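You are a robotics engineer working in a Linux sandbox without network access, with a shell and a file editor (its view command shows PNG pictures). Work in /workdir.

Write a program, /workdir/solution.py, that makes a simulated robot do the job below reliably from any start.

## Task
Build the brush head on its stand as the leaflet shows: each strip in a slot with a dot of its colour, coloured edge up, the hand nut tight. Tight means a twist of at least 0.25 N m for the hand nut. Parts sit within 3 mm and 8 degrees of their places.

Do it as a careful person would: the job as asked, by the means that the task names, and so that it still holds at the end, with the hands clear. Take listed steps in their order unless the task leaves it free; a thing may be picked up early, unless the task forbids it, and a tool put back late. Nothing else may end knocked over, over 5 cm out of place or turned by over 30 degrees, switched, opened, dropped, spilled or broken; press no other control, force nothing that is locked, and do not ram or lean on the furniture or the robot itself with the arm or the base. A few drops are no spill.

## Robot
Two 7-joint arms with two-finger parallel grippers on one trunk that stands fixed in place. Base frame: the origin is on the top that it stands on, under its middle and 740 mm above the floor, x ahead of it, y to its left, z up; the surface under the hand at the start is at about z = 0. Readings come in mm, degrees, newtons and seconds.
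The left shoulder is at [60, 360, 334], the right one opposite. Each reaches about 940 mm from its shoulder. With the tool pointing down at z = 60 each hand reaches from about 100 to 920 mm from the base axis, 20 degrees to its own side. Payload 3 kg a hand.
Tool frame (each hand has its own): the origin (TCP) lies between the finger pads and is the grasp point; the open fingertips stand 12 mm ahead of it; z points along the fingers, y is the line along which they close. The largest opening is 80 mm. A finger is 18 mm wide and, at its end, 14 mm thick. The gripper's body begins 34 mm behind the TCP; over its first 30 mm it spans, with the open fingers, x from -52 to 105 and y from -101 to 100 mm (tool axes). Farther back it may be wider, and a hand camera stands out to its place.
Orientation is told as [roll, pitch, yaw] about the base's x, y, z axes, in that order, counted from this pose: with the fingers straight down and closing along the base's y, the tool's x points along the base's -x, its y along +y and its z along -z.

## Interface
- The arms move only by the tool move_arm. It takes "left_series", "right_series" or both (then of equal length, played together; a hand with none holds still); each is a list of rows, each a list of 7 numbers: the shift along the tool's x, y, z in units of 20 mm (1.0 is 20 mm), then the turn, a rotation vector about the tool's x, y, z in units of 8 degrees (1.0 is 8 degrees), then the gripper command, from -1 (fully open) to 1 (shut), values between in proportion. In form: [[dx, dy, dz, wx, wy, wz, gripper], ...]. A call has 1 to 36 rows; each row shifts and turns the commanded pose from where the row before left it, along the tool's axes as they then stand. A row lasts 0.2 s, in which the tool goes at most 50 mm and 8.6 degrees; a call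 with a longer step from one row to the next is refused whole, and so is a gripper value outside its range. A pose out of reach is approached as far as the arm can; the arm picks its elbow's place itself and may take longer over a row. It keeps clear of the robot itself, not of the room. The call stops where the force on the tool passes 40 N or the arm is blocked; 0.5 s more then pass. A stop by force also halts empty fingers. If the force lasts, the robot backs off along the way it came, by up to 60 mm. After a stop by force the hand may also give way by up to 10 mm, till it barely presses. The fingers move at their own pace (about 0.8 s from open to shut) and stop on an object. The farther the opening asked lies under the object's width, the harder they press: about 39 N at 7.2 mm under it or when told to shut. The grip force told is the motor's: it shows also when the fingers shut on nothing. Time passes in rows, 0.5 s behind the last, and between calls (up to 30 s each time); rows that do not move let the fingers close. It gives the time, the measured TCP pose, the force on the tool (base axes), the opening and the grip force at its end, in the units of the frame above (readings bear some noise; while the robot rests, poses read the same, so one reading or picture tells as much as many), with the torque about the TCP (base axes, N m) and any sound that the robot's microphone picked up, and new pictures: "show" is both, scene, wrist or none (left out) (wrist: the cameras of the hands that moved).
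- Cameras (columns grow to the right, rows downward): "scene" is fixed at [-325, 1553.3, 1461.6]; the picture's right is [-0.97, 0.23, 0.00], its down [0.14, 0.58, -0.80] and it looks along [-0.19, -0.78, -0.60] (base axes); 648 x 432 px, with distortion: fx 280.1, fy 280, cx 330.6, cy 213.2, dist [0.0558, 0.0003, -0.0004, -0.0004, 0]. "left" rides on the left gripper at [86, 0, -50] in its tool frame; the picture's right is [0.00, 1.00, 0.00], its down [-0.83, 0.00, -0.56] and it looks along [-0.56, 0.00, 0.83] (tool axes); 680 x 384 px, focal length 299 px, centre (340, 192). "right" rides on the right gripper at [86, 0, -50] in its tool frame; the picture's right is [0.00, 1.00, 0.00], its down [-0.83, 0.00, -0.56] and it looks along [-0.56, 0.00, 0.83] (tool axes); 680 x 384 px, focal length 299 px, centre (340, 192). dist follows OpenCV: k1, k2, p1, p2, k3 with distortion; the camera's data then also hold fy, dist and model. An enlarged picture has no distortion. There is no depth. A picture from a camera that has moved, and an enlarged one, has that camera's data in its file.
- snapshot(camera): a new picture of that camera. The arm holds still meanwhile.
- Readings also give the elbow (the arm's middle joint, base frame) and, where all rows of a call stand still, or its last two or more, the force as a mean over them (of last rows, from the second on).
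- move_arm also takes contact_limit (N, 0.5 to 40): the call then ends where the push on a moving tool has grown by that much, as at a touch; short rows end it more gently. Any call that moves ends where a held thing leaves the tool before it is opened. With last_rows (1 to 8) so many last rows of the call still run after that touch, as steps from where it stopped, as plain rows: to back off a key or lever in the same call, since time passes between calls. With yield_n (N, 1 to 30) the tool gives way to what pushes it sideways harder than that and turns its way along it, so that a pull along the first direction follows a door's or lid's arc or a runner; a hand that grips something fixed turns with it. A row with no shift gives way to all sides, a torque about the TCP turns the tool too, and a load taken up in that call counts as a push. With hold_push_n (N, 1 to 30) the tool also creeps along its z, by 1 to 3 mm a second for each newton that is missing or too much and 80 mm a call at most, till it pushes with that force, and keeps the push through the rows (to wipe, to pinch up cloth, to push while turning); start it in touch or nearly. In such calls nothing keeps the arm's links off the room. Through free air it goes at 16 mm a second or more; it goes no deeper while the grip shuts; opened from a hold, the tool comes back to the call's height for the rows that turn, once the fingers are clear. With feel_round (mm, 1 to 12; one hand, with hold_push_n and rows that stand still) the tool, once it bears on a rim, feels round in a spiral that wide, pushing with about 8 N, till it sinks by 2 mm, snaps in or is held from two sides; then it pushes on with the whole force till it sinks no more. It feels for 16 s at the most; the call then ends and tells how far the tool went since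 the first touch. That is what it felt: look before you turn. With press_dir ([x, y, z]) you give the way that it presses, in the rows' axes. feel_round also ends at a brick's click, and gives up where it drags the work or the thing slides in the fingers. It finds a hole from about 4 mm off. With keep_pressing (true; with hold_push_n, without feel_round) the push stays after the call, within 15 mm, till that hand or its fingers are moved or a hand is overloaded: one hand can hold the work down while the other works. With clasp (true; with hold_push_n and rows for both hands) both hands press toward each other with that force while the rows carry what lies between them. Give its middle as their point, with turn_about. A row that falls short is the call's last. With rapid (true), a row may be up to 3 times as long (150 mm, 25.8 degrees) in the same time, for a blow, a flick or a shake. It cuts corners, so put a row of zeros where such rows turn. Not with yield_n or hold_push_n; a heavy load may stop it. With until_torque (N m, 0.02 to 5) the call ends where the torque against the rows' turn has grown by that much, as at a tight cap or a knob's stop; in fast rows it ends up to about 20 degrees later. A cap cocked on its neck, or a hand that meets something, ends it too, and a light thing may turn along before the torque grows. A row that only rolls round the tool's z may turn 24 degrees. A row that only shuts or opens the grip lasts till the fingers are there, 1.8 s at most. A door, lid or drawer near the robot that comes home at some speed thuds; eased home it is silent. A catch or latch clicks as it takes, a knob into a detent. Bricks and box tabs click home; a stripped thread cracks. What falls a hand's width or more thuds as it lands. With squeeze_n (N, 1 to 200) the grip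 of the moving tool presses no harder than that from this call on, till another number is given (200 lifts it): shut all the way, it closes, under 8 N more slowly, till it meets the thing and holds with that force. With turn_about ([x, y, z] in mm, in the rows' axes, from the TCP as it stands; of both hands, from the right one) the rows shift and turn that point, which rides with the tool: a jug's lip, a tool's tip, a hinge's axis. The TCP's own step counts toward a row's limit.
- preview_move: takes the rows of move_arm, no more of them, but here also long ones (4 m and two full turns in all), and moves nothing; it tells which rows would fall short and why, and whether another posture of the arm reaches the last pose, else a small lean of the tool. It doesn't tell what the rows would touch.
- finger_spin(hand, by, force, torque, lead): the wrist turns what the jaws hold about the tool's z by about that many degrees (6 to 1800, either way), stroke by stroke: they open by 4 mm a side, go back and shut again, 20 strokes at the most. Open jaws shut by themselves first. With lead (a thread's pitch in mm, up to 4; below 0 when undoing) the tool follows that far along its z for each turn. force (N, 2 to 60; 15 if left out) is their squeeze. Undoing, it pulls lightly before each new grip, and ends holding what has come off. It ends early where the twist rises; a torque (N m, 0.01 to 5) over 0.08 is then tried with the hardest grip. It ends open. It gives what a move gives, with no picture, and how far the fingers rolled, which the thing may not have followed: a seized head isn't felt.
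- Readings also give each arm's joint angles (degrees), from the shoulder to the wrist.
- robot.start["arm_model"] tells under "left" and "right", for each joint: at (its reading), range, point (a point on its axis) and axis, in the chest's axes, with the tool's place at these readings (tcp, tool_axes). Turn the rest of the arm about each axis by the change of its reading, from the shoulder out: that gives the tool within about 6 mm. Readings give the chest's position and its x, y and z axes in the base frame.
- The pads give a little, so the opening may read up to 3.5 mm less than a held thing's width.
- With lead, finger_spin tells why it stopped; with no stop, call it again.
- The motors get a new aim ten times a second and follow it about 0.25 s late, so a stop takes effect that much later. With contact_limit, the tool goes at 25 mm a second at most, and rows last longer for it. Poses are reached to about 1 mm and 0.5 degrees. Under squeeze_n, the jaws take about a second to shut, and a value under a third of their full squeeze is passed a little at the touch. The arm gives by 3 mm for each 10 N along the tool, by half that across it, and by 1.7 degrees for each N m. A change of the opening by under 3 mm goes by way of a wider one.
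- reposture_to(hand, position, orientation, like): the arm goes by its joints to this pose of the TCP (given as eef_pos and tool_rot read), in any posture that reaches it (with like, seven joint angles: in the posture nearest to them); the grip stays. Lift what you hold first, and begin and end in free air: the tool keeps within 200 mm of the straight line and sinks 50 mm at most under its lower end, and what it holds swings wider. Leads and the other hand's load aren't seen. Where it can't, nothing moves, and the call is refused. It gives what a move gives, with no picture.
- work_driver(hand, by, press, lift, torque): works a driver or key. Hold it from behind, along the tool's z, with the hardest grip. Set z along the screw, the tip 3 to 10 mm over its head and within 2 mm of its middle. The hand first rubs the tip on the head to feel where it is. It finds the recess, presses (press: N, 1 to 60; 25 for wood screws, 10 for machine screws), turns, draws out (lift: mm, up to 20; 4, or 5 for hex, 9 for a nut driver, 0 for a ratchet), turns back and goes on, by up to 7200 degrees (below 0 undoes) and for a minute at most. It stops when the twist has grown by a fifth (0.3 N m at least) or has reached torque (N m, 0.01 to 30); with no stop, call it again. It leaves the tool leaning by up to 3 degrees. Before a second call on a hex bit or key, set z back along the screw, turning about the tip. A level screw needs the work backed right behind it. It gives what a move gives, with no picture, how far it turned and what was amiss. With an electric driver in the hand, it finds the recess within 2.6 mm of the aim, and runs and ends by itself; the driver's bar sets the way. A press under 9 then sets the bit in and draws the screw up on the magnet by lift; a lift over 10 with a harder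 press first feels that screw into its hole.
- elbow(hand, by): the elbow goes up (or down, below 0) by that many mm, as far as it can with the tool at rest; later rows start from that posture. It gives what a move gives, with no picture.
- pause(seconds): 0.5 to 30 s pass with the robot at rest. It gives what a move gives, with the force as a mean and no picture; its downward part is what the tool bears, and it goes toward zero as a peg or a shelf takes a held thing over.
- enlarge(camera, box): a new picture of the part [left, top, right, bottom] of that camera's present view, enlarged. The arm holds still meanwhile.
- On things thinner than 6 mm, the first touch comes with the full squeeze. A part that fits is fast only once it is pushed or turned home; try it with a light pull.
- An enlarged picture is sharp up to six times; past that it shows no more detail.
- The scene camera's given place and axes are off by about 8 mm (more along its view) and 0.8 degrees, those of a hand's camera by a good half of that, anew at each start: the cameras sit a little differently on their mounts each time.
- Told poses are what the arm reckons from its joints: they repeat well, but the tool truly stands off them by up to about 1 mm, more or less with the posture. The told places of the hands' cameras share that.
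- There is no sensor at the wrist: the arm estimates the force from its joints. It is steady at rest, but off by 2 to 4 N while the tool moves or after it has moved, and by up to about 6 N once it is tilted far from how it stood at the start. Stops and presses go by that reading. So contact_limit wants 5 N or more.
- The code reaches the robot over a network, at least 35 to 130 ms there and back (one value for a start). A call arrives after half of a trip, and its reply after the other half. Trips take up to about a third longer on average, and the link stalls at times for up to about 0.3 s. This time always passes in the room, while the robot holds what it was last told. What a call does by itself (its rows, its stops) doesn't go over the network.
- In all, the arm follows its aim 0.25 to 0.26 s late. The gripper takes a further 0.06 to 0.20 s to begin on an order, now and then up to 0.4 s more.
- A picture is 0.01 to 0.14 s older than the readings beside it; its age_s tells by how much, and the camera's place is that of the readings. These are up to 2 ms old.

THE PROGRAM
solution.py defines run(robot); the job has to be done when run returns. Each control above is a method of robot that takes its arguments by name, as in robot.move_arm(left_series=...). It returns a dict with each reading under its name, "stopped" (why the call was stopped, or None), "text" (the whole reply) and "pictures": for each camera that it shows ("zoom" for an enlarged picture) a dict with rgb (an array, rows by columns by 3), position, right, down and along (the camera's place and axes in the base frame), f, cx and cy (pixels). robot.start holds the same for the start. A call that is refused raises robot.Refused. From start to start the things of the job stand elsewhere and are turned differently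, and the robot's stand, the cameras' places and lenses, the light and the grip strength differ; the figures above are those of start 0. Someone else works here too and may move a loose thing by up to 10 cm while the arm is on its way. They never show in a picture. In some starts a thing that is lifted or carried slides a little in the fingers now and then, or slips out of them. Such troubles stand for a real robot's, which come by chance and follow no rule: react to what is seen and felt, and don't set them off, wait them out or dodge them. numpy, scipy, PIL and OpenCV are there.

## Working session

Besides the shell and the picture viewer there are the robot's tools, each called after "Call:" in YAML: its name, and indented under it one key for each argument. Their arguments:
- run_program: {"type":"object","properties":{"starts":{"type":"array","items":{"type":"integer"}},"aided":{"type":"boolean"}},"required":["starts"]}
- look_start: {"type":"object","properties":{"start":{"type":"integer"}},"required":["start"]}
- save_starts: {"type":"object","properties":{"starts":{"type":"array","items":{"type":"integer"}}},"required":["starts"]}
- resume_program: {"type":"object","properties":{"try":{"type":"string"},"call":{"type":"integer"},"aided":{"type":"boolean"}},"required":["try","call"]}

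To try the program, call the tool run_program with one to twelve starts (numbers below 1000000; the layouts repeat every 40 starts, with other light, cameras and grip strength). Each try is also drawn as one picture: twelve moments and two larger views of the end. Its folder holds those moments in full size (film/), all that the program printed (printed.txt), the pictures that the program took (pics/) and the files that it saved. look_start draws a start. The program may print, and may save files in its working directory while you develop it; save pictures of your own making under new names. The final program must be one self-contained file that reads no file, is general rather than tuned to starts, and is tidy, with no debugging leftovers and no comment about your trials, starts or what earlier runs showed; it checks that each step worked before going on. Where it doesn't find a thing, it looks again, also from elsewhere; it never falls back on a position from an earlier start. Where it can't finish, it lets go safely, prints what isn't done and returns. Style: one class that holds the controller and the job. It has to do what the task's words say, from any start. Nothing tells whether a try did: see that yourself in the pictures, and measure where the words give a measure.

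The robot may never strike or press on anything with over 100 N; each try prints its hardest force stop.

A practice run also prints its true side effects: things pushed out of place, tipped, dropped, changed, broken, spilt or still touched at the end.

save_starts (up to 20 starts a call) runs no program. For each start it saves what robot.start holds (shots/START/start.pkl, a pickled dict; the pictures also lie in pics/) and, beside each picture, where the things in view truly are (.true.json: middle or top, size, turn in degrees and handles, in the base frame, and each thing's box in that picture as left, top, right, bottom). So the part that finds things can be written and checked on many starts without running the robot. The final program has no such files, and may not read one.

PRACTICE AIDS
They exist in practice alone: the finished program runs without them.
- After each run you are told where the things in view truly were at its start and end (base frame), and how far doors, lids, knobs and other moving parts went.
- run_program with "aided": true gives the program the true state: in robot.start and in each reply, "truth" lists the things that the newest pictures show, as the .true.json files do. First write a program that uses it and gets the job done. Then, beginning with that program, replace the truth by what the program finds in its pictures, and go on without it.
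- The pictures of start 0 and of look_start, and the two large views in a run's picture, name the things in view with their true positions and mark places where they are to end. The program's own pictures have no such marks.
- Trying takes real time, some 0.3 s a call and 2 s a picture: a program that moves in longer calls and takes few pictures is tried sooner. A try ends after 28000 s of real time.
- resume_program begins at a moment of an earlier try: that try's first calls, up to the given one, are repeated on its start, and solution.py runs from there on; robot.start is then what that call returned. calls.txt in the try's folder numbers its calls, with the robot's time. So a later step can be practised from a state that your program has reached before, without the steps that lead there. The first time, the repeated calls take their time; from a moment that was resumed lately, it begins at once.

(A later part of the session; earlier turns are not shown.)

```bash
cd /workdir && cat src/50_find.py
```

```text
    # ------------------------------------------------------------------ recognising things

    @staticmethod
    def hues(colours):
        """Redness, blueness and brightness on a log scale, where a colour cast is only an offset."""
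        red, green, blue = np.moveaxis(np.log(np.maximum(colours, 0) + 6), -1, 0)
        return np.stack([red - green, blue - green, (red + green + blue) / 3], -1)

    def learn_wood(self, shot):
        """Takes the bench's colour in a wide picture as that camera's reference."""
        hues = self.hues(shot.image[::4, ::4]).reshape(-1, 3)
        wooden = hues[np.hypot(hues[:, 0] - 0.14, hues[:, 1] + 0.38) < 0.2]
        if len(wooden) > 500 or shot.hand not in self.wood:
            self.wood[shot.hand] = np.median(wooden if len(wooden) else hues, 0)

    def colours(self, shot, points):
        """The picture's colours at the points; negative outside it."""
        pixels = self.project(shot, points.reshape(-1, 3)).astype(np.float32).reshape(len(points), -1, 2)
        colours = cv2.remap(shot.image, pixels[..., 0], pixels[..., 1], cv2.INTER_LINEAR, borderValue=(-1, -1, -1))
        return colours.reshape(points.shape)

    def tint(self, shot, kind, points):
        """How much the picture has the colour of this kind of thing at the points, from 0 to 1; 0 outside it."""
        return self.tint_of(shot, kind, self.colours(shot, points))

    def tint_of(self, shot, kind, colours):
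        red, blue, light = np.moveaxis(self.hues(colours) - self.wood[shot.hand], -1, 0)
        grey = ramp(blue, 0.03, 0.13) * ramp(red, 0.04, -0.01) * ramp(blue, 0.46, 0.36)
        tints = {"red": lambda: ramp(red, 0.05, 0.35) * ramp(blue, -0.12, 0.0),
                 "blue": lambda: ramp(red, -0.16, -0.27) * ramp(blue, 0.38, 0.52),
                 "stand": lambda: ramp(red, -0.1, -0.16) * ramp(blue, 0.25, 0.32) * ramp(blue, 0.56, 0.46) * ramp(light, 0.1, -0.1),
                 "ring": lambda: grey * ramp(red, -0.19, -0.14) * ramp(light, 0.05, -0.25),
                 "holder": lambda: grey * ramp(red, -0.21, -0.15) * ramp(light, 0.4, 0.1),
                 "flange": lambda: ramp(blue, -0.08, -0.25) * ramp(red, 0.3, 0.22),
                 "nut": lambda: ramp(red, 0.17, 0.3) * ramp(blue, 0.03, -0.05),
                 "dot": lambda: ramp(red, 0.0, 0.15) * ramp(blue, 0.02, 0.09),
                 "wood": lambda: ramp(np.abs(red), 0.16, 0.1) * ramp(np.abs(blue), 0.18, 0.1),
                 "hub": lambda: grey, "washer": lambda: grey * ramp(light, -0.5, -0.3),
                 "leaflet": lambda: grey * ramp(light, -0.3, 0.0)}
        return (tints[kind]() * (colours[..., 1] >= 0)).astype(np.float32)

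    @staticmethod
    def level_grid(height):
        """Points over the bench, GRID mm apart."""
        x, y = np.meshgrid(np.arange(-100, 720, GRID), np.arange(-800, 1000, GRID), indexing="ij")
        return np.stack([x, y, np.full_like(x, height)], -1)

    @staticmethod
    def ring_mean(values, inner, outer):
        """The mean of a map over the ring between two radii round each of its points."""
        steps = np.arange(-(outer // GRID), outer // GRID + 1) * GRID
        radii = np.hypot(*np.meshgrid(steps, steps))
        kernel = ((radii >= inner) & (radii <= outer)).astype(np.float32)
        return cv2.filter2D(values, -1, kernel / kernel.sum(), borderType=cv2.BORDER_CONSTANT)

    @staticmethod
    def peaks(values, least, apart, most):
        """The cells of a map's local maxima, highest first."""
        size = int(apart / GRID) * 2 + 1
        smooth = cv2.GaussianBlur(values, (0, 0), 1.5)
        cells = np.argwhere((smooth >= cv2.dilate(smooth, np.ones((size, size)))) & (smooth > least))
        return [tuple(cell) for cell in cells[np.argsort(-smooth[tuple(cells.T)])][:most]]

    def spot_kit(self, shot):
        """The likeliest pose of the stand, as a dark square between the two rows of strips, with its score."""
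        grid = self.level_grid(BOARD_TOP + PLATE)
        slate = self.tint(shot, "stand", grid)
        square = self.ring_mean(slate, 28, 68) - 0.7 * self.ring_mean(slate, 92, 104)
        along = np.stack(np.meshgrid(np.arange(-55, 95, 3.0), np.arange(-20, 21, 5.0), [STRIP[2]]), -1).reshape(-1, 3)
        best = (0.0, None)
        for cell in self.peaks(square, 0.25, 40, 6):
            for yaw in np.arange(0, 360, 3.0):
                pose = shift(*grid[cell][:2], BOARD_TOP) @ turn(Z, yaw)
                rows = [self.tint(shot, colour, apply(pose, along + side * 160 * Y)).mean() for colour, side in zip(COLOURS, (1, -1))]
                around = self.tint(shot, "stand", apply(pose, self.loop(self.polygon(57, 4) + PLATE * Z, Z, 10)[:, :3])).mean()
                score = square[cell] * around * np.prod(np.minimum(rows, 0.25) / 0.25) ** 0.5
                best = max(best, (score, pose), key=lambda entry: entry[0])
        return best

    def spot_leaflet(self, shots):
        """The pose of the middle of the leaflet's lower edge, which shows as a white line behind the board."""
        across, along = np.arange(125, 260, 1.5), np.arange(-330, 331, 6.0)
        line = np.stack(np.meshgrid(across, along, [1.0], indexing="ij"), -1)[:, :, 0]
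        best = (0.0, None)
        for yaw in np.arange(-10, 10.1, 1.0):
            frame = self.board @ shift(190) @ turn(Z, yaw) @ shift(-190)
            points = apply(frame, line)
            white = np.sort([self.tint(shot, "leaflet", points) for shot in shots], 0)[-3:].mean(0)
            step = white[3:] - np.maximum.accumulate(white, 0)[:-3]
            score = cv2.blur(np.maximum(step, 0), (70, 1), borderType=cv2.BORDER_CONSTANT)
            i, k = np.unravel_index(score.argmax(), score.shape)
            best = max(best, (score[i, k], frame @ shift(across[i] + 2.25, along[k])), key=lambda entry: entry[0])
        return best[1] if best[0] > 0.3 else None

    def unexplained(self, shot, points):
        """Which points show in the picture neither on a known part nor on the leaflet, the fingers or the trunk's foot."""
        solids = self.things() + self.finger_solids(shot) + [self.solid(shift(-60, 0, 15), 0, 0, 15, 95)]
        if self.leaflet is not None:
            solids.append(self.solid(self.leaflet @ turn(Y, 27) @ shift(z=155), 0, 216, 150))
        mask = np.ones(shot.image.shape[:2], np.float32)
        for solid in solids:
            corners = self.surface_points(solid, 1.5)
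            corners = corners[apply(inv(self.camera(shot)), corners)[:, 2] > 20]
            if len(corners):
                cv2.fillConvexPoly(mask, cv2.convexHull(self.project(shot, corners).astype(np.int32)), 0)
        pixels = self.project(shot, points.reshape(-1, 3)).astype(np.float32).reshape(len(points), -1, 2)
        return cv2.remap(mask, pixels[..., 0], pixels[..., 1], cv2.INTER_NEAREST)

    def seed_map(self, shot, kind, grid):
        """Where the picture has the colour and the size of an unknown part of this kind; a strip also shows by its holder."""
        unknown = self.unexplained(shot, grid)
        tint = self.tint(shot, kind, grid) * unknown
        if kind in COLOURS:
            holder = self.ring_mean(self.tint(shot, "ring", grid) * unknown, 0, 16)
            on_bench = ramp(self.ring_mean(self.tint(shot, "wood", grid), 30, 50), 0.05, 0.25)
            return np.maximum(np.abs(self.ring_mean(tint, 0, 22)) ** 0.5, 0.8 * holder * on_bench)
        if kind == "hub":
            dots = self.ring_mean(self.tint(shot, "dot", grid), 9, 17)
            return (0.25 + 0.75 * ramp(dots, 0, 0.16) * ramp(dots, 0.5, 0.35)) * ramp(self.ring_mean(tint, 0, 26), 0.1, 0.6)
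        radius = ROUND[kind][0]
        return self.ring_mean(tint, radius / 3, radius) - 0.7 * self.ring_mean(tint, radius + 8, radius + 14)

    def candidates(self, kind, shots, on_head):
        """Places where the wide pictures agree that an unknown part of this kind could lie, likeliest first."""
        height = {"hub": 56.0, "washer": 20.0, "red": 30.0, "blue": 30.0}.get(kind, 14.0)
        grid = self.level_grid(self.stand.pose[2, 3] + SHOULDER - 8 if on_head else height)
        feet = grid * [1, 1, 0] + Z
        ahead, aside, _ = np.moveaxis(apply(inv(self.board), feet), -1, 0)
        free = self.gap(feet, self.body() + [self.leaflet_solid()]) > (17 if kind == "hub" else -12)
        free &= self.gap(feet, [self.plate()]) < 25 if on_head else (ahead < 265) & (np.abs(aside) < 520)
        maps = [self.seed_map(shot, kind, grid) * free for shot in shots]
        cells = self.peaks(np.max(maps, 0), 0.2, 16, 60)
        if not cells:
            return []
        rows, columns = np.array(cells).T
        screens = self.body() + self.things() + [self.leaflet_solid()] * (self.leaflet is not None and not on_head)
        seen = np.array([self.in_view(shot, grid[rows, columns], screens) for shot in shots])
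        scores = np.array([cv2.dilate(one, np.ones((11, 11)))[rows, columns] for one in maps])
        rating = (scores * seen).sum(0) / (seen.sum(0) + 0.5)
        return [(rating[i], grid[cells[i]] - 22 * Z * (kind == "hub")) for i in np.flatnonzero(rating > 0.12)]

    def edge_maps(self, shot, point, half):
        """The picture on a grid of 1 mm round the point, and for eight directions how clearly an edge lies across them."""
        scale = shot.f / apply(inv(self.camera(shot)), point[None])[0, 2]
        middle = self.project(shot, point)[0]
        smooth = cv2.GaussianBlur(shot.image, (0, 0), 0.45 * scale) if scale > 1.5 else shot.image
        to_picture = np.column_stack([scale * np.eye(2), middle - scale * half])
        patch = cv2.warpAffine(smooth, to_picture, (2 * half + 1,) * 2, borderMode=cv2.BORDER_REPLICATE,
                               flags=cv2.INTER_LINEAR | cv2.WARP_INVERSE_MAP)
        dx, dy = (cv2.Sobel(np.log(25 + patch), -1, *order) / 8 for order in ((1, 0), (0, 1)))
        even, odd, total = (dx * dx - dy * dy).sum(2), 2 * (dx * dy).sum(2), (dx * dx + dy * dy).sum(2)
        maps = [np.maximum(even * np.cos(angle) + odd * np.sin(angle), 0) / (total + 0.006)
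                for angle in np.arange(8) * np.pi / 4]
        maps = [cv2.GaussianBlur(one, (0, 0), 0.7) - 0.5 * cv2.GaussianBlur(one, (0, 0), 2.5) for one in np.float32(maps)]
        return patch, [np.maximum(one, 0) for one in maps], middle, scale

    def paint(self, shot, kind, pose):
        """Points that show in the colour of a part's kind; for a strip also points on its grey holder and beside it."""
        sight = unit((inv(pose) @ self.camera(shot))[:3, 3])
        if kind in COLOURS:
            x, y, z = np.sign(sight) * STRIP / 2
            lines = [(y, height) for height in (-22.5, -8, 8, 22.5)] * int(abs(sight[1]) > 0.2)
            lines += [(across, z) for across in (-2, 2)] * int(abs(sight[2]) > 0.2 or not lines)
            body = np.array([[along, *line] for along in (-6, 2, 10, 18, 26) for line in lines])
            holder = [[along, *line] for line in lines for along in (-27, -24, -14, -11.5)[:4 if line[1] < z or z < 0 else 2]]
            holder += list(product([x], (-2.5, 2.5), (-22, -8, 8, 22))) * int(sight[0] < -0.3)
            spans = np.abs(np.cross(np.diag(STRIP / 2), sight)).sum(0) + 1.6 * np.sqrt(1 - sight ** 2)
            beside = AROUND_HOLDER[(np.abs(np.cross(AROUND_HOLDER, sight)) > spans).any(1)]
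            return [apply(pose, np.array(points, float)) for points in (body, holder, beside)]
        radius, height = ROUND[kind]
        face = self.polygon((radius + BORE[kind]) / 2, 16) + np.sign(sight[2]) * height / 2 * Z
        side = np.outer([-0.3, 0, 0.3], height * Z) + radius * unit(sight * [1, 1, 0])
        return [apply(pose, face if abs(sight[2]) > 0.3 else side)]

    def rank_poses(self, shot, kind, poses, slack):
        """Shifts each pose across the view, by slack mm at most, onto the picture's edges and colours; best first."""
        half = (130 if kind == "stand" else 75) + slack
        patch, maps, middle, scale = self.edge_maps(shot, np.mean(poses, 0)[:3, 3], half)
        holder = self.tint_of(shot, "holder", patch)
        tints = [] if kind in ("stand", "hub") else [
            np.maximum(self.tint_of(shot, kind, patch), 0.35 * (kind in COLOURS)), holder, 1 - holder]
        windows = np.lib.stride_tricks.sliding_window_view(np.array(maps + tints), (2 * slack + 1,) * 2, (1, 2))

        def mean_at(layers, pixels):
            cells = np.clip(np.round((pixels - middle) / scale).astype(int) + half - slack, 0, windows.shape[1] - 1)
            return windows[layers, cells[:, 1], cells[:, 0]].mean(0)

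        camera, ranked = self.camera(shot), []
        for pose in poses:
            rows = self.facing(shot, kind, pose)
            pixels, normals, _ = self.trace(shot, pose, rows[::1 + len(rows) // 160])
            scores = mean_at(np.round(np.arctan2(normals[:, 1], normals[:, 0]) * 8 / np.pi).astype(int) % 8, pixels)
            for layer, points in enumerate(self.paint(shot, kind, pose) if tints else (), 8):
                scores *= 0.4 + mean_at(layer, self.project(shot, points))
            down, right = np.array(np.unravel_index(scores.argmax(), scores.shape)) - slack
            ranked.append((scores.max() * len(rows) ** 0.2, shift(*camera[:3, :3] @ [right, down, 0]) @ pose))
        return sorted(ranked, key=lambda entry: -entry[0])

    def floor_at(self, point):
        """The height of the bench, the board, the washer's post, the stand's plate or the head under the point."""
        floors = self.ground() + [self.post()] + [solid for part in self.built for solid in self.part_solids(part.kind, part.pose)]
        tops = [(solid.pose[2, 3] + solid.half[2], solid) for solid in floors]
        return max(top for top, solid in tops if top < max(point[2], 31) and (
            self.gap(np.array([[*point[:2], top - 1]]), [solid])[0] < (25 if top > 100 else 0)))

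    def resting_turns(self, kind):
        """The ways in which a part can be turned when it lies or leans somewhere."""
        if kind in COLOURS:
            leans = [(pitch, roll) for pitch in (0, 20, -20, 42, -42) for roll in (0, 14, -14, 32, -32, 52, -52, 72, -72, 90)]
            return [turn(Z, heading) @ turn(Y, pitch) @ turn(X, roll)
                    for pitch, roll in leans + [(90, 0), (-90, 0)] for heading in range(0, 360, 10 if pitch else 8)]
        return [turn(Z, heading) @ turn(Y, tilt) @ turn(Z, spin) for tilt in range(0, 181 if kind == "nut" else 91, 15)
                for heading in np.linspace(0, 360, max(1, round(24 * np.sin(np.radians(tilt)))), endpoint=False)
                for spin in {"hub": range(0, 45, 9), "nut": range(0, 45, 15)}.get(kind, [0])]

    @staticmethod
    def drop_of(kind, pose):
        """How far the lowest point of a part lies under its middle."""
        if kind in COLOURS:
            return np.abs(pose[2, :3]) @ STRIP / 2
        return ROUND[kind][0] * np.hypot(*pose[2, :2]) + ROUND[kind][1] / 2 * abs(pose[2, 2])

    def is_known(self, kind, pose):
        return any(part.kind == kind and part is not self.held and np.linalg.norm(part.pose[:3, 3] - pose[:3, 3]) < 7
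                   for part in self.loose + self.built)

    def merit(self, part):
        """How convincing the fit of a new part is, by how much of its outline was looked for and how much was found."""
        return part.seen ** 0.5 * (part.share + 0.08 * part.flat - 0.5) * (not self.is_known(part.kind, part.pose))

    def best_fits(self, shot, kind, poses, slack, sigma):
        """Refines and fits the few distinct poses that lie best on the picture; best first."""
        ranked = [(score * (1.12 if np.abs(pose[2, :3]).max() > 0.999 else 1.0), pose)
                  for score, pose in self.rank_poses(shot, kind, poses, slack) if not self.is_known(kind, pose)]
        axes, spins = (slice(0, 3), (0, 4, -4)) if kind in COLOURS else (slice(2, 3), (0,))
        tweaks = [turn(np.array([x, y, z]), 1) for x in (0, 6, -6) for y in (0, 6, -6) for z in spins]
        fits, tried = [estimate(poses[0], sigma, kind)], []
        for _, pose in sorted(ranked, key=lambda entry: -entry[0])[:80]:
            if len(tried) < 8 and all((pose[:3, axes] * other[:3, axes]).sum(0).min() < 0.975 for other in tried):
                tried.append(pose)
                fits.append(estimate(self.rank_poses(shot, kind, pose @ tweaks, 3)[0][1], sigma, kind))
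                self.fit([shot], fits[-1:], (3, 2, 1.2, 0.7))
        return sorted(fits, key=self.merit, reverse=True)

    def guesses(self, shot, kind, point, expected):
        """The ways in which a part of this kind could lie toward the point, going by one picture; best first."""
        pixel, floor, poses = self.project(shot, point), self.floor_at(point), []
        for pose in self.resting_turns(kind):
            rest = floor if np.abs(pose[2, :3]).max() > 0.99 or kind in COLOURS else max(0.0, floor - BOARD_TOP / 2)
            poses.append(shift(*self.cast(shot, pixel, rest + self.drop_of(kind, pose))[0]) @ pose)
        parts = self.best_fits(shot, kind, poses, 28 if kind in COLOURS else 22, (6, 6, 6, 12, 12, 12))[:6]
        if expected is not None:
            parts += self.best_fits(shot, kind, [expected.pose], 6, (2, 2, 2, 4, 4, 4))[:1]
        for part in parts:
            self.turn_right_way(shot, part)
            self.fit([shot], [part], (1.5, 1.0, 0.7))
        return parts

    def fit_jointly(self, shots, part):
        """Fits a part to pictures from different sides, each of which may be a little off."""
        wobbles = [shot.wobble for shot in shots if len(shots) > 1]
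        for wobble in wobbles:
            wobble.pose = wobble.prior
        for reaches in ((3, 2), (2, 1.2, 0.7)):
            for shot in shots:
                self.turn_right_way(shot, part)
            self.fit(shots, [part], reaches, wobbles)

    def cross_check(self, shots, shot, guess):
        """A guess from one picture, slid along its line of sight till it suits another, and then fitted to all."""
        if len(shots) == 1:
            return guess
        other = next(other for other in reversed(shots) if other is not shot)
        sight = unit(guess.pose[:3, 3] - self.camera(shot)[:3, 3])
        poses = [shift(*sight * depth) @ guess.pose for depth in range(-30, 31, 2)]
        part = estimate(self.rank_poses(other, guess.kind, poses, 1)[0][1], (4, 4, 4, 10, 10, 10), guess.kind)
        self.fit_jointly(shots, part)
        return part

    def turn_right_way(self, shot, part):
        """Settles what the outline leaves open: which way up a part is, the turn of the hub's dots, a strip's colour."""
        _, side, facing = unit((inv(part.pose) @ self.camera(shot))[:3, 3])
        flipped = False
        if part.kind in COLOURS:
            flipped = self.strip_is_flipped(shot, part, side, facing)
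        elif part.kind == "hub":
            flipped = abs(facing) > 0.35 and (abs(self.dot_contrast(shot, part.pose)) > 0.35) != (facing > 0)
        elif part.kind != "nut":
            flipped = part.pose[2, 2] < 0
        if flipped:
            part.pose = part.prior = part.pose @ turn(X, 180)
        if part.kind == "hub" and (facing > 0) != flipped and self.dot_contrast(shot, part.pose) < 0:
            part.pose = part.prior = part.pose @ turn(Z, 45)
        if part.kind in COLOURS:
            part.kind = max(COLOURS, key=lambda colour: self.likeness(shot, colour, part.pose) + 0.4 * (colour == part.kind))

    def strip_is_flipped(self, shot, part, side, facing):
        """Whether the picture shows a strip's coloured face or coloured edge where its pose has the plain one."""
        screens = self.things([part]) + self.racks()
        face = apply(part.pose, np.array([[x, np.sign(side) * STRIP[1] / 2, z] for x in (-4, 6, 16, 24) for z in (-18, -6, 6, 18)]))
        face = face[self.in_view(shot, face, screens)]
        if abs(side) > 0.6 and len(face) > 5:
            return (max(self.tint(shot, colour, face).mean() for colour in COLOURS) > 0.35) != (side < 0)
        edge = apply(part.pose, np.array([[x, y, np.sign(facing) * STRIP[2] / 2] for x in (-25.5, -13) for y in (-1.5, 1.5)]))
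        if abs(facing) < 0.2 or not self.in_view(shot, edge, screens).all():
            return False
        hues = self.hues(self.colours(shot, edge))
        contrast = np.linalg.norm(hues[:2, :2].mean(0) - hues[2:, :2].mean(0))
        return contrast < 0.18 if facing > 0 else contrast > 0.3

    def dot_contrast(self, shot, pose):
        """How much redder the dots on the hub's x and y axes are than those between them, on its visible face."""
        face = ROUND["hub"][1] / 2 * np.sign((inv(pose) @ self.camera(shot))[2, 3])
        dots = np.array([(pose @ turn(Z, angle) @ shift(DOT_RADIUS, 0, face))[:3, 3] for angle in range(0, 360, 45)])
        hues = self.hues(self.colours(shot, dots))
        return (hues[::2] - hues[1::2]).mean(0) @ [1, -1, 0]

    def laid_flat(self, shots, shot, part, most_tilt):
        """A part that nearly rests on a face, slid along a picture's line of sight onto its floor and fitted there; in a list."""
        up = 2 if part.kind in ROUND else np.abs(part.pose[2, :3]).argmax()
        axis, middle = part.pose[:3, up] * np.sign(part.pose[2, up]), part.pose[:3, 3]
        tilt = np.degrees(np.arccos(min(axis[2], 1.0)))
        if tilt > most_tilt:
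            return []
        level = turn(unit(np.cross(axis, Z)), tilt) @ shift(*-middle) @ part.pose
        for _ in range(2):
            middle = self.cast(shot, self.project(shot, middle), self.floor_at(middle) + self.drop_of(part.kind, level))[0]
        sigma = np.where(np.arange(3) == up, [[0.3], [8]], [[4], [0.1]]).ravel()
        sigma[3] = 3 if part.kind in COLOURS and up == 2 else sigma[3]
        flat = estimate(shift(*middle) @ level, sigma, part.kind)
        self.fit_jointly(shots, flat)
        flat.flat = True
        return [flat]

    def is_seen(self, shots, part, least):
        """Whether at least this share of a fitted part's outline was found, with the right colour in it."""
        sideways = part.kind == "hub" and part.pose[2, 2] < 0.5
        likeness = max(self.likeness(shot, part.kind, part.pose) for shot in shots)
        return part.seen >= 30 and part.share > least and (sideways or likeness > (0.3 if part.share < 0.85 else 0.1))

    def likeness(self, shot, kind, pose):
        """How well the visible faces of a part in this pose have the colour of its kind."""
        if kind == "hub":
            return abs(self.dot_contrast(shot, pose))
        points, *holder = self.paint(shot, kind, pose)
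        if holder:
            _, y, z = apply(inv(pose), points).T
            points = points[(y < -4) | (z > 24)]
            if not len(points):
                return self.tint(shot, "holder", holder[0]).mean()
        return self.tint(shot, kind, points).mean()

    def sees(self, hand, point):
        """Whether the hand's camera now looks down at the point from near enough."""
        shot = Record(hand=hand, image=np.empty(self.frame), told=self.tcp(hand) @ self.mount[hand], tool=self.tcp(hand),
                      wobble=estimate(np.eye(4), WOBBLE), f=self.focal, centre=np.array(self.frame[::-1]) / 2,
                      opening=self.now[hand + "_opening"])
        sight = self.camera(shot)[:3, 3] - point
        around = point + np.vstack([self.polygon(40, 8), 30 * Z])
        return np.linalg.norm(sight) < 380 and unit(sight)[2] > 0.88 and self.in_view(shot, around, self.things(self.loose)).all()

    def examine(self, kind, point, patience=2, expected=None):
        """Looks closely at the point from two or three sides; adds and gives the new part of this kind that lies there.

        Patience is the number of pictures after which it gives up if they show nothing of the kind.
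        """
        shots, guesses, part = [], [], expected
        while len(shots) < 2 or (len(shots) < 3 and part.share < 0.8):
            hand = next((hand for hand in HANDS if not shots and hand not in self.parked and self.sees(hand, point)), None)
            hand = hand or self.go_see(point, shots, part.pose[:3, 1] if part and kind in COLOURS else None)
            if hand is None:
                break
            shots.append(self.close_shot(hand, point, 66 if kind in COLOURS else 55))
            guesses += [(shots[-1], guess) for guess in self.guesses(shots[-1], kind, point, expected)]
            part = max((fitted for entry in guesses for fitted in [self.cross_check(shots, *entry), *self.laid_flat(shots, *entry, 20)]),
                       key=self.merit)
            if self.is_seen(shots, part, 0.52) and self.merit(part) > 0:
                point = part.pose[:3, 3]
            elif len(shots) >= patience:
                return None
        if not (shots and self.is_seen(shots, part, 0.6)):
            return None
        mounted = [solid for other in self.built if other.kind in COLOURS for solid in self.part_solids(other.kind, other.pose)]
        if self.gap(self.part_points(kind, part.pose), mounted + self.ground()).min() < -3.5 and part.share < 0.85:
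            return None
        sunk = self.floor_at(part.pose[:3, 3]) + self.drop_of(kind, part.pose) - part.pose[2, 3]
        part.pose = shift(z=sunk * (0 < sunk < 2)) @ part.pose
        self.loose = [other for other in self.loose if np.linalg.norm(other.pose[:3, 3] - part.pose[:3, 3]) > 7] + [part]
        return part

    def look_at_neighbours(self, part):
        """Measures the parts again that a fallen part may have pushed."""
        for other in list(self.loose):
            if other is not part and np.linalg.norm(other.pose[:3, 3] - part.pose[:3, 3]) < 65:
                self.forget(other)
                if not self.examine(other.kind, other.pose[:3, 3]):
                    self.loose.append(other)

    def loose_parts(self, kind):
        return [part for part in self.loose if part.kind == kind]

    def look_for(self, kind, shots, count, examined):
        """Examines the likeliest new places in the pictures till count loose parts of the kind are known."""
        places = self.candidates(kind, shots, False) + (self.candidates(kind, shots, True) if len(self.built) > 2 else [])
        before = len(examined)
        for rating, point in sorted(places, key=lambda place: -place[0]):
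            if len(self.loose_parts(kind)) >= count or len(examined) >= before + 4:
                break
            if self.gap(point[None], self.things())[0] > 0 and all(np.linalg.norm(point - other) > 18 for other in examined):
                examined.append(point)
                self.examine(kind, point, 1 + (rating > 0.3))
        return len(self.loose_parts(kind)) >= count

    def wide_look(self, hands, target, distance, slant=0.0, yaw=0.0):
        """A wide picture of the target in a list, which is empty if no hand gets there."""
        hand = self.go_look(hands, np.asarray(target, float), distance, slant, yaw)
        if hand is None:
            return []
        shot = self.wide_shot(hand)
        self.learn_wood(shot)
        return [shot]

    def search(self, kind, count, near):
        """Looks round the point, then over the whole bench, till count loose parts of the kind are known."""
        places = [(25, 0), (-60, 200), (-60, -200), (-150, 0), (110, 0), (40, 330), (40, -330), (-170, 250), (-170, -250)]
        places = apply(self.board, np.array([[x, y, 0.0] for x, y in places]))
        views = [(near * [1, 1, 0], *view) for view in ((400, 0, 0), (330, 20, 70), (330, 20, -70))]
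        shots, examined = [], []
        for view in views + [(place, 380, 0, 0) for place in places] + [(place, 330, 25, 70) for place in places]:
            shots = shots[-3:] + self.wide_look(HANDS, *view)
            if shots and self.look_for(kind, shots, count, examined):
                self.look_at_neighbours(self.loose[-1])
                return True
        return False
```

```bash
cd /workdir && cat src/60_grasp.py
```

```text
    # ------------------------------------------------------------------ planning grips

    @staticmethod
    def pinch_line(kind, in_hand):
        """The line of a part, in its own axes, that the pads turn onto their closing line."""
        closing = in_hand[1, :3]
        if kind in COLOURS or abs(closing[2]) > 0.7:
            return np.sign(closing) * np.eye(3)[np.abs(closing).argmax()]
        return unit(closing * [1, 1, 0])

    def width_in(self, kind, in_hand):
        """The width of a part between the fingers."""
        line = self.pinch_line(kind, in_hand)
        if kind in COLOURS:
            return np.abs(line) @ STRIP
        return ROUND[kind][1] if line[2] else 37.0 if kind == "nut" else 2 * ROUND[kind][0]

    def settled(self, kind, in_hand):
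        """The pose that a part takes once the pads have squared and centred it."""
        pose = in_hand @ turn(np.cross(self.pinch_line(kind, in_hand), in_hand[1, :3]), np.degrees(1))
        pose[1, 3] = 0.0
        return pose

    def stances(self, part):
        """The ways to pinch a part: frames with y on the closing line and z upward.

        With each come half the height and half the width of the patch on which the pads can take hold.
        """
        kind, pose = part.kind, part.pose
        if kind in COLOURS:
            turns = [turn(angles, 1) for angles in Rotation.create_group("O").as_rotvec(degrees=True)]
            found = [(pose @ shift(2 * abs(one[1, 1])) @ one, np.abs(one[:3, 2]) @ STRIP / 2,
                      max(np.abs(one[:3, 0]) @ STRIP / 2 - 10, 2)) for one in turns]
        else:
            radius, height = ROUND[kind]
            uphill = pose @ turn(Z, np.degrees(np.arctan2(pose[2, 1], pose[2, 0])) * (tilt_of(pose) > 1))
            spins = [pose @ turn(Z, spin) for spin in range(0, 360, 45)] if kind == "nut" else [
                uphill @ turn(Z, spin) for spin in range(0, 360, 15)]
            found = [(frame @ turn(Y, 90 * k), *((0, height / 2) if k % 2 else (height / 2, radius / 10)))
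                     for frame in spins for k in range(4)]
            found += [(uphill @ turn(Y, 90) @ turn(Z, spin), radius, radius / 3) for spin in (90, -90)]
        return [stance for stance in found if stance[0][2, 2] > 0.6]

    def grips(self, part, stances, pitches, rolls=(0,), short=0.0):
        """Tool poses that pinch a part near its top, or so many mm short of it, in the stances; each with a cost."""
        pad, grips = self.box_points((-9, 0, -10), (9, 0, 12), 2), []
        for pitch, roll, (rank, overlap) in product(pitches, rolls, enumerate(OVERLAPS[part.kind])):
            reach = 12 * np.cos(np.radians(pitch)) + 9 * abs(np.sin(np.radians(pitch)))
            hold = shift(short * np.sign(pitch), 0, reach - overlap) @ turn(Y, pitch) @ turn(X, roll) @ DOWN
            aside, _, up = apply(hold, pad).T
            for frame, half_height, half_width in stances:
                lean = 180 - tilt_of(frame @ hold)
                if lean < MOST_LEAN + 8 and np.abs(aside[up < -1]).min() < half_width:
                    grips.append((frame @ shift(z=half_height) @ hold,
                                  (0.2 if overlap > 3 else 1.5) * abs(pitch) + 0.12 * lean + 1.2 * abs(roll) + 2.5 * rank + 0.3 * short))
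        return grips

    def plan_pick(self, hand, part, grips):
        """Ways to a grip: down from the carrying height to a pose with a view of the part, and on along the fingers."""
        paths, costs = [], []
        for tool, cost in grips:
            view = tool @ shift(z=-75)
            lift = max(CARRY_HEIGHT - view[2, 3], 1.0)
            starts = [shift(z=lift) @ view] + [view @ shift(z=lift / tool[2, 2])] * int(tool[2, 2] > -0.98)
            paths += [[start, view, tool] for start in starts]
            costs += [cost] * len(starts)
        if not paths:
            return []
        opening = min(self.width_in(part.kind, inv(grips[0][0]) @ part.pose) + 13, 80)
        ways = self.plan(hand, paths, costs, opening, part, 2)
        for way in ways:
            way.opening, way.in_hand = opening, inv(way.path[-1]) @ part.pose
        return ways

    def seats(self, kind):
        """The poses in which the next part of this kind may end on the stand."""
        if kind in COLOURS:
            hub = next(part for part in self.built if part.kind == "hub")
            slots = [hub.pose @ turn(Z, 90 * k + 45 * COLOURS.index(kind)) @ shift(SLOT_RADIUS, 0, -0.25) for k in range(4)]
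            return [slot for slot in slots if all(np.linalg.norm(slot[:3, 3] - part.pose[:3, 3]) > 15 for part in self.built)]
        below = COLLAR + sum(ROUND[part.kind][1] for part in self.built if part.kind in ROUND)
        return [self.stand.pose @ shift(z=below + ROUND[kind][1] / 2) @ turn(Z, yaw)
                for yaw in range(0, 360, 90 if kind == "hub" else 30)]

    def release_pose(self, kind, seat, in_hand):
        """The tool's pose when the part is as far down toward its seat as the hand can take it."""
        tool = seat @ inv(in_hand)
        if kind in COLOURS:
            return tool
        if kind == "nut":
            return shift(z=4) @ tool
        fingertips = apply(tool, self.finger_points(0))[:, 2].min()
        return shift(z=max(self.stand.pose[2, 3] + TIP - 30.5 - tool[2, 3], seat[2, 3] - ROUND[kind][1] / 2 + 2.5 - fingertips, 1)) @ tool

    def mount_path(self, kind, seat, in_hand):
        """The poses from which the hand looks at the stand, hovers over the seat, and lets go."""
        last = self.release_pose(kind, seat, in_hand)
        tip = self.stand.pose[2, 3] + TIP
        lowest = self.part_points(kind, last @ in_hand)[:, 2].min()
        over = shift(z=max(tip + (28 if kind in COLOURS else 45) - lowest, tip + 72 - last[2, 3])) @ last
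        eye = (over @ self.mount["left"])[:3, 3]
        target = self.stand.pose[:3, 3] + (SHOULDER - 22 if kind in COLOURS else TIP) * Z
        sight = over[:3, :3] @ np.array([-np.sin(np.radians(22)), 0, np.cos(np.radians(22))])
        return [shift(*(target - eye - sight * (target - eye)[2] / sight[2])) @ over, over, last]

    def plan_mount(self, hand, kind, in_hand):
        """Ways to the stand with the part in the hand, the cramped near slots first; a way's index is that of its seat."""
        if 180 - tilt_of(in_hand) > MOST_PITCH[kind]:
            return []
        seats = self.seats(kind)
        paths, depths = [self.mount_path(kind, seat, in_hand) for seat in seats], np.array(seats)[:, 0, 3]
        return self.plan(hand, paths, 0.2 * (depths - depths.min()), self.width_in(kind, in_hand) + 6, enough=2)

    def plan_fetch(self, part):
        """Ways to pick the part up with a grip that also serves to mount it."""
        strip, ways = part.kind in COLOURS, []
        stances = [stance for stance in self.stances(part) if stance[0][:3, 2] @ part.pose[:3, 2] > 0.9]
        groups = [(stances, 0.0)]
        if strip:
            groups = [([stance for stance in stances if side * stance[0][:3, 0] @ part.pose[:3, 0] > 0.9], 3.0 - 3 * side) for side in (1, -1)]
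        for pitch in (0, 6, -6, 12, -12, 20, -20, 32, -32):
            for stances, penalty in groups:
                if abs(pitch) > MOST_PITCH[part.kind] - 3 or (ways and min(way.cost for way in ways) < 0.3 * abs(pitch) + penalty + 14):
                    continue
                for hand in HANDS:
                    picks = self.plan_pick(hand, part, self.grips(part, stances, [pitch], (0, 5, -5, 10, -10) if strip else (0,)))
                    mounts = picks and self.plan_mount(hand, part.kind, self.settled(part.kind, picks[0].in_hand))
                    for way in picks if mounts else ():
                        way.cost += penalty + mounts[0].cost
                        ways.append(way)
        return sorted(ways, key=lambda way: way.cost)

    @staticmethod
    def awkwardness(kind, up):
        """A cost for the further grips that a part needs when it rests with this direction of its own upward."""
        if kind in COLOURS:
            return (22, 40, 0 if up[2] > 0 else 60)[np.abs(up).argmax()]
        return 22 if abs(up[2]) < 0.7 else 44 * (up[2] < 0 and kind in ("hub", "nut"))

    def rests(self, kind, in_hand):
        """The ways to put a part down at the origin: the tool's pose, the pose that the part falls into, and a cost."""
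        line = self.pinch_line(kind, in_hand)
        across = np.cross(line, X if line[2] else Z)
        hand = np.vstack([self.finger_points(0), self.palm_points() + 1.5 * Z])
        rests = []
        for up in (across, -across, np.cross(line, across), np.cross(across, line)):
            if kind in COLOURS:
                spare = 15 if up[1] else 4
            else:
                spare = 42 if line[2] or (up[2] and kind != "hub") else 20 * abs(up[2])
            x, _, z = in_hand[:3, :3] @ up
            pitch = np.degrees(np.arctan2(x, -z))
            for lean in np.unique(np.array([-1, -0.7, -0.35, 0, 0.35, 0.7, 1] if spare > 15 else [-1, 0, 1]) * spare):
                if abs(wrap(pitch + lean)) <= MOST_LEAN:
                    tool, rest = turn(Y, pitch + lean) @ DOWN, turn(Y, pitch) @ DOWN @ in_hand
                    tool = shift(*-(tool @ in_hand)[:3, 3]) @ shift(z=0.3 + self.drop_of(kind, tool @ in_hand)) @ tool
                    rest[:3, 3] = self.drop_of(kind, rest) * Z
                    fall = max(1.6 - apply(tool, hand)[:, 2].min(), 0)
                    if fall < (2 if spare == 4 else 10):
                        rests.append((shift(z=fall) @ tool, rest, self.awkwardness(kind, up) + fall
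                                      + abs(lean) * (1.5 if spare == 4 else 0.35) + 0.1 * abs(wrap(pitch + lean))))
        return rests

    def free_spots(self, part):
        """Level places on the board or before it where there is room to grip the part, with their costs."""
        places = [(x, y, height) for x, height in ((-88, BOARD_TOP), (-175, 0)) for y in range(-240, 241, 30)]
        spots = apply(self.board, np.array(places + [(x, y, BOARD_TOP) for x in (-40, 0, 40) for y in (-244, 244)], float))
        room = self.gap(spots + 4 * Z, self.fixtures() + self.things([part]) + [self.plate()] + self.body())
        room -= 38 if part.kind in COLOURS else ROUND[part.kind][0]
        away = np.array([np.linalg.norm(spots[:, :2] - self.arm[hand].shoulder[:2], axis=1) for hand in HANDS])
        handy = [(away[i] > 310) & (away[i] < 700) & (away[1 - i] > 235) for i, hand in enumerate(HANDS) if hand in self.builders]
        good = np.any(handy, 0) & (room > 8) & (np.linalg.norm(spots[:, :2] - self.stand.pose[:2, 3], axis=1) > 135)
        return [(spot, 0.3 * max(40 - gap, 0) + BOARD_TOP - spot[2]) for spot, gap in zip(spots[good], room[good])]

    def plan_set_down(self, hand, part, in_hand, enough=1):
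        """Ways to put a part on a free spot; each tells how the part will rest there."""
        options, spots = [], self.free_spots(part)
        for (tool, rest, price), yaw in product(self.rests(part.kind, in_hand), range(0, 360, 30)):
            last = turn(Z, yaw) @ tool
            near, lift = shift(z=55) @ last, CARRY_HEIGHT - 55 - last[2, 3]
            for start in [shift(z=lift) @ near] + [near @ shift(z=lift / last[2, 2])] * int(last[2, 2] > -0.98):
                options += [(shift(*spot) @ np.array([start, near, last]), cost + price, shift(*spot) @ turn(Z, yaw) @ rest)
                            for spot, cost in spots]
        if not options:
            return []
        paths, costs, rests = zip(*options)
        ways = self.plan(hand, paths, costs, min(self.width_in(part.kind, in_hand) + 11, 80), part, enough)
        for way in ways:
            way.rest = rests[way.index]
        return ways

    def plan_shift(self, part, worst=np.inf):
        """Ways to pick the part up with any grip from which it can be set down for less than the worst cost."""
        kind, ways, prices = part.kind, [], {}
        rolls = (0, 8, -8) if kind in COLOURS + ("ring",) else (0,)
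        pitches = [side * pitch for pitch in (0, 15, 27, 38, 46, 52) for side in (1, -1)][1:]
        for short in (0, 6, 11, 15, 18):
            groups = {}
            for tool, cost in self.grips(part, self.stances(part), pitches[short > 0:], rolls, short):
                in_hand = self.settled(kind, inv(tool) @ part.pose)
                key = (*np.round(in_hand[:3, 3]), *np.round(10 * in_hand[:3, 2 * (kind in ROUND):3]).ravel())
                if key not in prices:
                    prices[key] = min((price for _, _, price in self.rests(kind, in_hand)), default=np.inf)
                if prices[key] < worst:
                    groups.setdefault(self.width_in(kind, in_hand), []).append((tool, cost + prices[key]))
            for way in (way for grips in groups.values() for hand in HANDS for way in self.plan_pick(hand, part, grips)):
                for put in self.plan_set_down(way.hand, part, self.settled(kind, way.in_hand)):
                    worst = min(worst, self.awkwardness(kind, put.rest[2, :3]) + 18)
                    way.cost += put.cost
                    ways.append(way)
            if ways and worst < 20:
                break
        return sorted(ways, key=lambda way: way.cost)

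    def outlook(self, kind, rest):
        """The cost of fetching a part that rests so, or at least of turning it further toward upright."""
        part = estimate(rest, np.ones(6), kind)
        ways = self.plan_fetch(part) or self.plan_shift(part, self.awkwardness(kind, rest[2, :3]))
        return ways[0].cost if ways else 200.0

    def choose_set_down(self, part):
        """The way to put the held part down that is best together with the grip after it, or None."""
        tried = []
        for way in self.plan_set_down(part.hand, part, part.in_hand, 24):
            if tried and (len(tried) == 8 or way.cost + 20 > min(other.cost for other in tried)):
                break
            if not any(np.allclose(way.rest, other.rest, atol=0.1) for other in tried):
                way.cost += self.outlook(part.kind, way.rest)
                tried.append(way)
        return min(tried, key=lambda way: way.cost, default=None)

    def pulls(self, part):
        """The best few level shifts that are open to a part, each with a cost by how many grips it then allows."""
        points, middle = self.part_points(part.kind, part.pose), part.pose[:3, 3]
        solids = self.fixtures() + self.things([part]) + self.ground()
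        deepest = min(self.gap(points, solids).min(), 0) - 2
        grips = self.grips(part, self.stances(part), (0, 15, -15, 27, -27, 46, -46))
        tools = np.array([tool for tool, _ in grips[::1 + len(grips) // 100]])
        opening = min(self.width_in(part.kind, shift() if part.kind in ROUND else turn(Z, 90)) + 13, 80)
        pulls = []
        for length, heading in product((22, 50, 90, 140), range(0, 360, 15)):
            pull = length * (self.board @ turn(Z, heading))[:3, 0]
            if self.on_bench(middle + pull) and self.gap(points + np.linspace(0, 1, 20)[:, None, None] * pull, solids).min() > deepest:
                free = (shift(*pull) @ tools)[np.isfinite(self.hand_cost(shift(*pull) @ tools, opening, part)), None]
                count = sum(np.isfinite(self.arm_cost(hand, free)[0]).sum() for hand in HANDS) if len(free) else 0
                pulls.append((pull, 0.08 * length - 10 * np.log(0.1 + count)))
        return sorted(pulls, key=lambda entry: entry[1])[:12]

    def plan_drag(self, part):
        """Ways to press one fingertip on a part that allows no grip, and to slide it to where there is more room."""
        if part.kind in COLOURS:
            up = np.abs(part.pose[2, :3]).argmax()
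            spots = np.insert(list(product((-0.6, 0, 0.6), repeat=2)), up, np.sign(part.pose[2, up]), 1) * STRIP / 2
        else:
            spots = self.polygon((ROUND[part.kind][0] + 9) / 2, 8) + np.sign(part.pose[2, 2]) * ROUND[part.kind][1] / 2 * Z
        tools, costs = [], []
        for spot, pitch, yaw, side in product(spots, (0, 20, -20, 32, -32, 40, 48), range(0, 360, 15), (47, -47)):
            tool = turn(Z, yaw) @ turn(Y, pitch) @ DOWN
            tools.append(shift(*apply(part.pose, spot[None])[0] - tool[:3, :3] @ [-9 * np.sign(pitch), side, 12]) @ tool)
            costs.append(0.2 * abs(pitch) + 0.2 * np.linalg.norm(spot))
        free = np.flatnonzero(np.isfinite(self.hand_cost(np.array(tools), 80, part)))
        options = [([shift(z=CARRY_HEIGHT - tools[i][2, 3]) @ tools[i], shift(z=25) @ tools[i], tools[i], shift(*pull) @ tools[i]],
                    costs[i] + cost) for pull, cost in self.pulls(part) for i in free]
        ways = [way for hand in HANDS if options for way in self.plan(hand, *zip(*options), 80, part, 1)]
        return sorted(ways, key=lambda way: way.cost)

    # ------------------------------------------------------------------ handling parts

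    def forget(self, part):
        self.loose = [other for other in self.loose if other is not part]
        self.last_seen = part.pose[:3, 3]

    def look_again(self, hand, part):
        """Measures a loose part from close by, taking its height as known; tells whether it still lies as it did."""
        before, fits = part.pose, []
        self.settle(hand)
        shot = self.close_shot(hand, before[:3, 3], 50 if part.kind in COLOURS + ("hub",) else 42)
        self.forget(part)
        for pose, reaches in ((before, (1.5, 1.0, 0.7)), (self.rank_poses(shot, part.kind, [before], 8)[0][1], (2.5, 1.5, 1.0, 0.7))):
            fits.append(estimate(pose, (2, 2, 2, 3, 3, 4), part.kind))
            self.fit([shot], fits[-1:], reaches)
        fresh = fits[1] if fits[1].share > fits[0].share + 0.05 else fits[0]
        unmoved = np.linalg.norm(fresh.pose[:3, 3] - before[:3, 3]) < 3
        if not self.is_seen([shot], fresh, 0.5 if unmoved else 0.75) or abs(fresh.pose[2, 3] - before[2, 3]) > 5:
            return False
        fresh.pose[:3, 3] = self.cast(shot, self.project(shot, fresh.pose[:3, 3]), before[2, 3])[0]
        flat = [one for one in self.laid_flat([shot], shot, fresh, 11) if abs(one.pose[2, 3] - before[2, 3]) < 3]
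        fresh = max([fresh] + flat, key=self.merit)
        self.turn_right_way(shot, fresh)
        part.kind, part.pose = fresh.kind, fresh.pose
        self.loose.append(part)
        return True

    def holds(self):
        """Whether a part is still between the fingers; if it has gone, it is taken to be somewhere below."""
        part = self.held
        if part is None:
            return False
        if "thud" in self.now["text"]:
            self.settle(part.hand)
        if abs(self.now[part.hand + "_opening"] - self.width_in(part.kind, part.in_hand) + 1) < 5.5:
            return True
        part.pose, self.held = self.tcp(part.hand) @ part.in_hand, None
        self.forget(part)
        self.set_jaws(part.hand, min(self.width_in(part.kind, part.in_hand) + 11, 80))
        return False

    def corrected_grip(self, part, way, planned):
        """The planned grip moved to where the part now shows, or None if the grip needs a new plan."""
        moved = part.pose[:3, 3] - planned[:3, 3]
        axis, was = part.pose[:3, 2], planned[:3, 2]
        if part.kind in ("ring", "flange", "washer"):
            axis = axis * np.sign(axis @ was)
        grip = shift(*moved) @ way.path[-1]
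        if part.kind in COLOURS + ("nut",):
            grip = part.pose @ inv(way.in_hand)
        swivel = Rotation.from_matrix((inv(way.path[-1]) @ grip)[:3, :3]).magnitude()
        if np.linalg.norm(moved) > 8 or axis @ was < 0.992 or swivel > 0.15:
            return None
        options = [shift(z=lift) @ grip for lift in (0, 0.5, 1, 1.5, 2)]
        return next((option for option in options if np.isfinite(self.hand_cost(option, way.opening, part, 1.0))), None)

    def close_in(self, hand, part, grip):
        """Brings the open fingers round a part, down to its floor if it is thin; tells whether nothing was in their way."""
        if not (self.move(hand, grip @ shift(z=-(24 + OVERLAPS[part.kind][0])), 20) and self.home_in(hand, grip, 4, contact_limit=10)):
            return False
        top = part.pose[2, 3] + self.drop_of(part.kind, part.pose)
        if top - apply(grip, self.finger_points(0))[:, 2].min() < 3.5:
            self.home_in(hand, shift(z=-2) @ grip, 0.7, contact_limit=5)
        return True

    def lift(self, hand, part):
        """Shuts the fingers on a part and raises it; tells whether it came free."""
        part.hand, part.origin = hand, self.tcp(hand)
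        part.in_hand = self.settled(part.kind, inv(part.origin) @ part.pose)
        if part.kind == "nut" and np.linalg.norm(part.pose[:2, 3] - self.stand.pose[:2, 3]) < 6:
            self.spin(hand, -1, 2 * FIRM)
        self.set_jaws(hand, 0)
        self.held, lifted = part, shift(z=36) @ self.aim[hand]
        lifted = lifted if self.in_reach(hand, [lifted]) else self.aim[hand] @ shift(z=-45)
        if self.holds() and (self.move(hand, lifted, 5, contact_limit=16) or "left the tool" in (self.now["stopped"] or "")):
            self.rise(hand)
            return True
        if self.holds():
            self.let_go()
        return False

    def pick(self, part, way):
        """Follows a planned way to the part and lifts it; tells whether the part is in the hand."""
        hand, planned = way.hand, part.pose
        self.set_jaws(hand, way.opening)
        if not self.enter(way):
            return False
        if self.move(hand, way.path[1]) and self.look_again(hand, part):
            grip = self.corrected_grip(part, way, planned)
            if grip is None:
                self.setbacks.append((hand, way.path[-1]))
                return False
            if self.close_in(hand, part, grip) and self.lift(hand, part):
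                return self.holds()
        self.setbacks.append((hand, way.path[-1]))
        self.forget(part)
        self.move(hand, self.aim[hand] @ shift(z=-40), 12)
        return False

    def look_in_hand(self):
        """Measures how the part sits between the fingers; tells whether that worked."""
        part, hand = self.held, self.held.hand
        tool = self.tcp(hand)
        shot = self.close_shot(hand, (tool @ part.in_hand)[:3, 3], {"hub": 44, "red": 42, "blue": 42, "flange": 30}.get(part.kind, 26))
        fresh = estimate(tool @ part.in_hand, (2, 2, 2, 4, 4, 4), part.kind)
        self.fit([shot], [fresh], (2.5, 1.5, 0.8, 0.5))
        if fresh.share < 0.85:
            poses = [tool @ shift(z=depth) @ turn(Y, pitch) @ part.in_hand @ turn(Z, spin)
                     for depth in (-4, 0, 4, 8) for pitch in range(-40, 41, 8)
                     for spin in {"hub": (-9, 0, 9), "nut": (-15, 0, 15)}.get(part.kind, [0])]
            other = self.best_fits(shot, part.kind, poses, 8, (3, 3, 3, 6, 6, 6))[0]
            fresh = other if other.seen ** 0.5 * (other.share - 0.52) > fresh.seen ** 0.5 * (fresh.share - 0.5) else fresh
        if fresh.share < 0.5 or fresh.seen < 22:
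            return False
        if part.kind in COLOURS + ("hub",) and fresh.share > 0.75:
            self.turn_right_way(shot, fresh)
        part.kind, part.in_hand = fresh.kind, inv(tool) @ fresh.pose
        return True

    def let_go(self):
        """Opens the fingers and notes where the part was left."""
        part, self.held = self.held, None
        part.pose = self.tcp(part.hand) @ part.in_hand
        self.forget(part)
        self.set_jaws(part.hand, self.width_in(part.kind, part.in_hand) + (7 if part.kind in COLOURS else 11))

    def set_down(self):
        """Puts the part in the hand on a free spot and looks how it lies there."""
        part, hand = self.held, self.held.hand
        for attempt in range(8):
            way = self.choose_set_down(part) if self.holds() else None
            if way is None:
                break
            if not (self.enter(way) and self.move(hand, way.path[1], 25) and self.holds()):
                continue
            start, near, last = way.path
            self.settle(hand)
            before = part.in_hand
            if self.holds() and self.look_in_hand() and part.in_hand[:3, 2] @ before[:3, 2] < 0.995 and attempt < 4:
                continue
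            if self.move(hand, shift(z=16) @ last, 10, contact_limit=8):
                self.move(hand, last, 2, contact_limit=6)
            if self.holds() and (self.tcp(hand)[2, 3] < last[2, 3] + 9 or attempt == 7):
                self.let_go()
                self.setbacks.append((hand, last))
                self.move(hand, self.aim[hand] @ shift(z=-35), 8)
                self.move(hand, start)
                self.examine(part.kind, way.rest[:3, 3], 3, estimate(way.rest, np.ones(6), part.kind))
                return
            self.setbacks += [(hand, last @ turn(Z, yaw)) for yaw in range(0, 360, 30)]
            self.move(hand, near, 15)
        if self.holds():
            self.put_back()

    def put_back(self):
        """The last resort for a part that finds no free spot: lowers it where it came from, till it touches."""
        hand, origin = self.held.hand, self.held.origin
        above = shift(z=CARRY_HEIGHT - origin[2, 3]) @ origin
        if not (self.in_reach(hand, [above, origin]) and self.move(hand, above, 25)):
            above = self.aim[hand]
        self.move(hand, shift(z=-above[2, 3]) @ above, 5, contact_limit=7)
        if self.holds():
            self.let_go()
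        self.move(hand, above, 15)

    def drag(self, part, way):
        """Slides a part along the planned way with a light press of a fingertip, and looks where it has got to."""
        hand, (start, over, touch, end) = way.hand, way.path
        self.set_jaws(hand, 80)
        if not self.enter(way):
            return
        if (self.move(hand, over, 25) and not self.home_in(hand, shift(z=-4) @ touch, 2, contact_limit=5)
                and self.tcp(hand)[2, 3] < touch[2, 3] + 3 and self.home_in(hand, shift(z=-2.2) @ self.tcp(hand), 2)):
            self.move(hand, end @ inv(touch) @ self.aim[hand], 5, contact_limit=12)
        pull = (self.tcp(hand) - touch)[:3, 3] * [1, 1, 0]
        self.move(hand, shift(*pull) @ start, 20)
        self.setbacks.append((hand, touch))
        self.forget(part)
        self.last_seen = self.last_seen + pull
        self.examine(part.kind, self.last_seen, 3, estimate(shift(*pull) @ part.pose, np.ones(6), part.kind))

    def shift_part(self, part):
        """Brings a part that lies awkwardly to a place where it lies better."""
        ways = self.plan_shift(part)
        if ways:
            if self.pick(part, ways[0]):
                self.look_in_hand()
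                self.set_down()
            return
        ways = self.plan_drag(part)
        if ways:
            self.drag(part, ways[0])
        else:
            self.forget(part)
```

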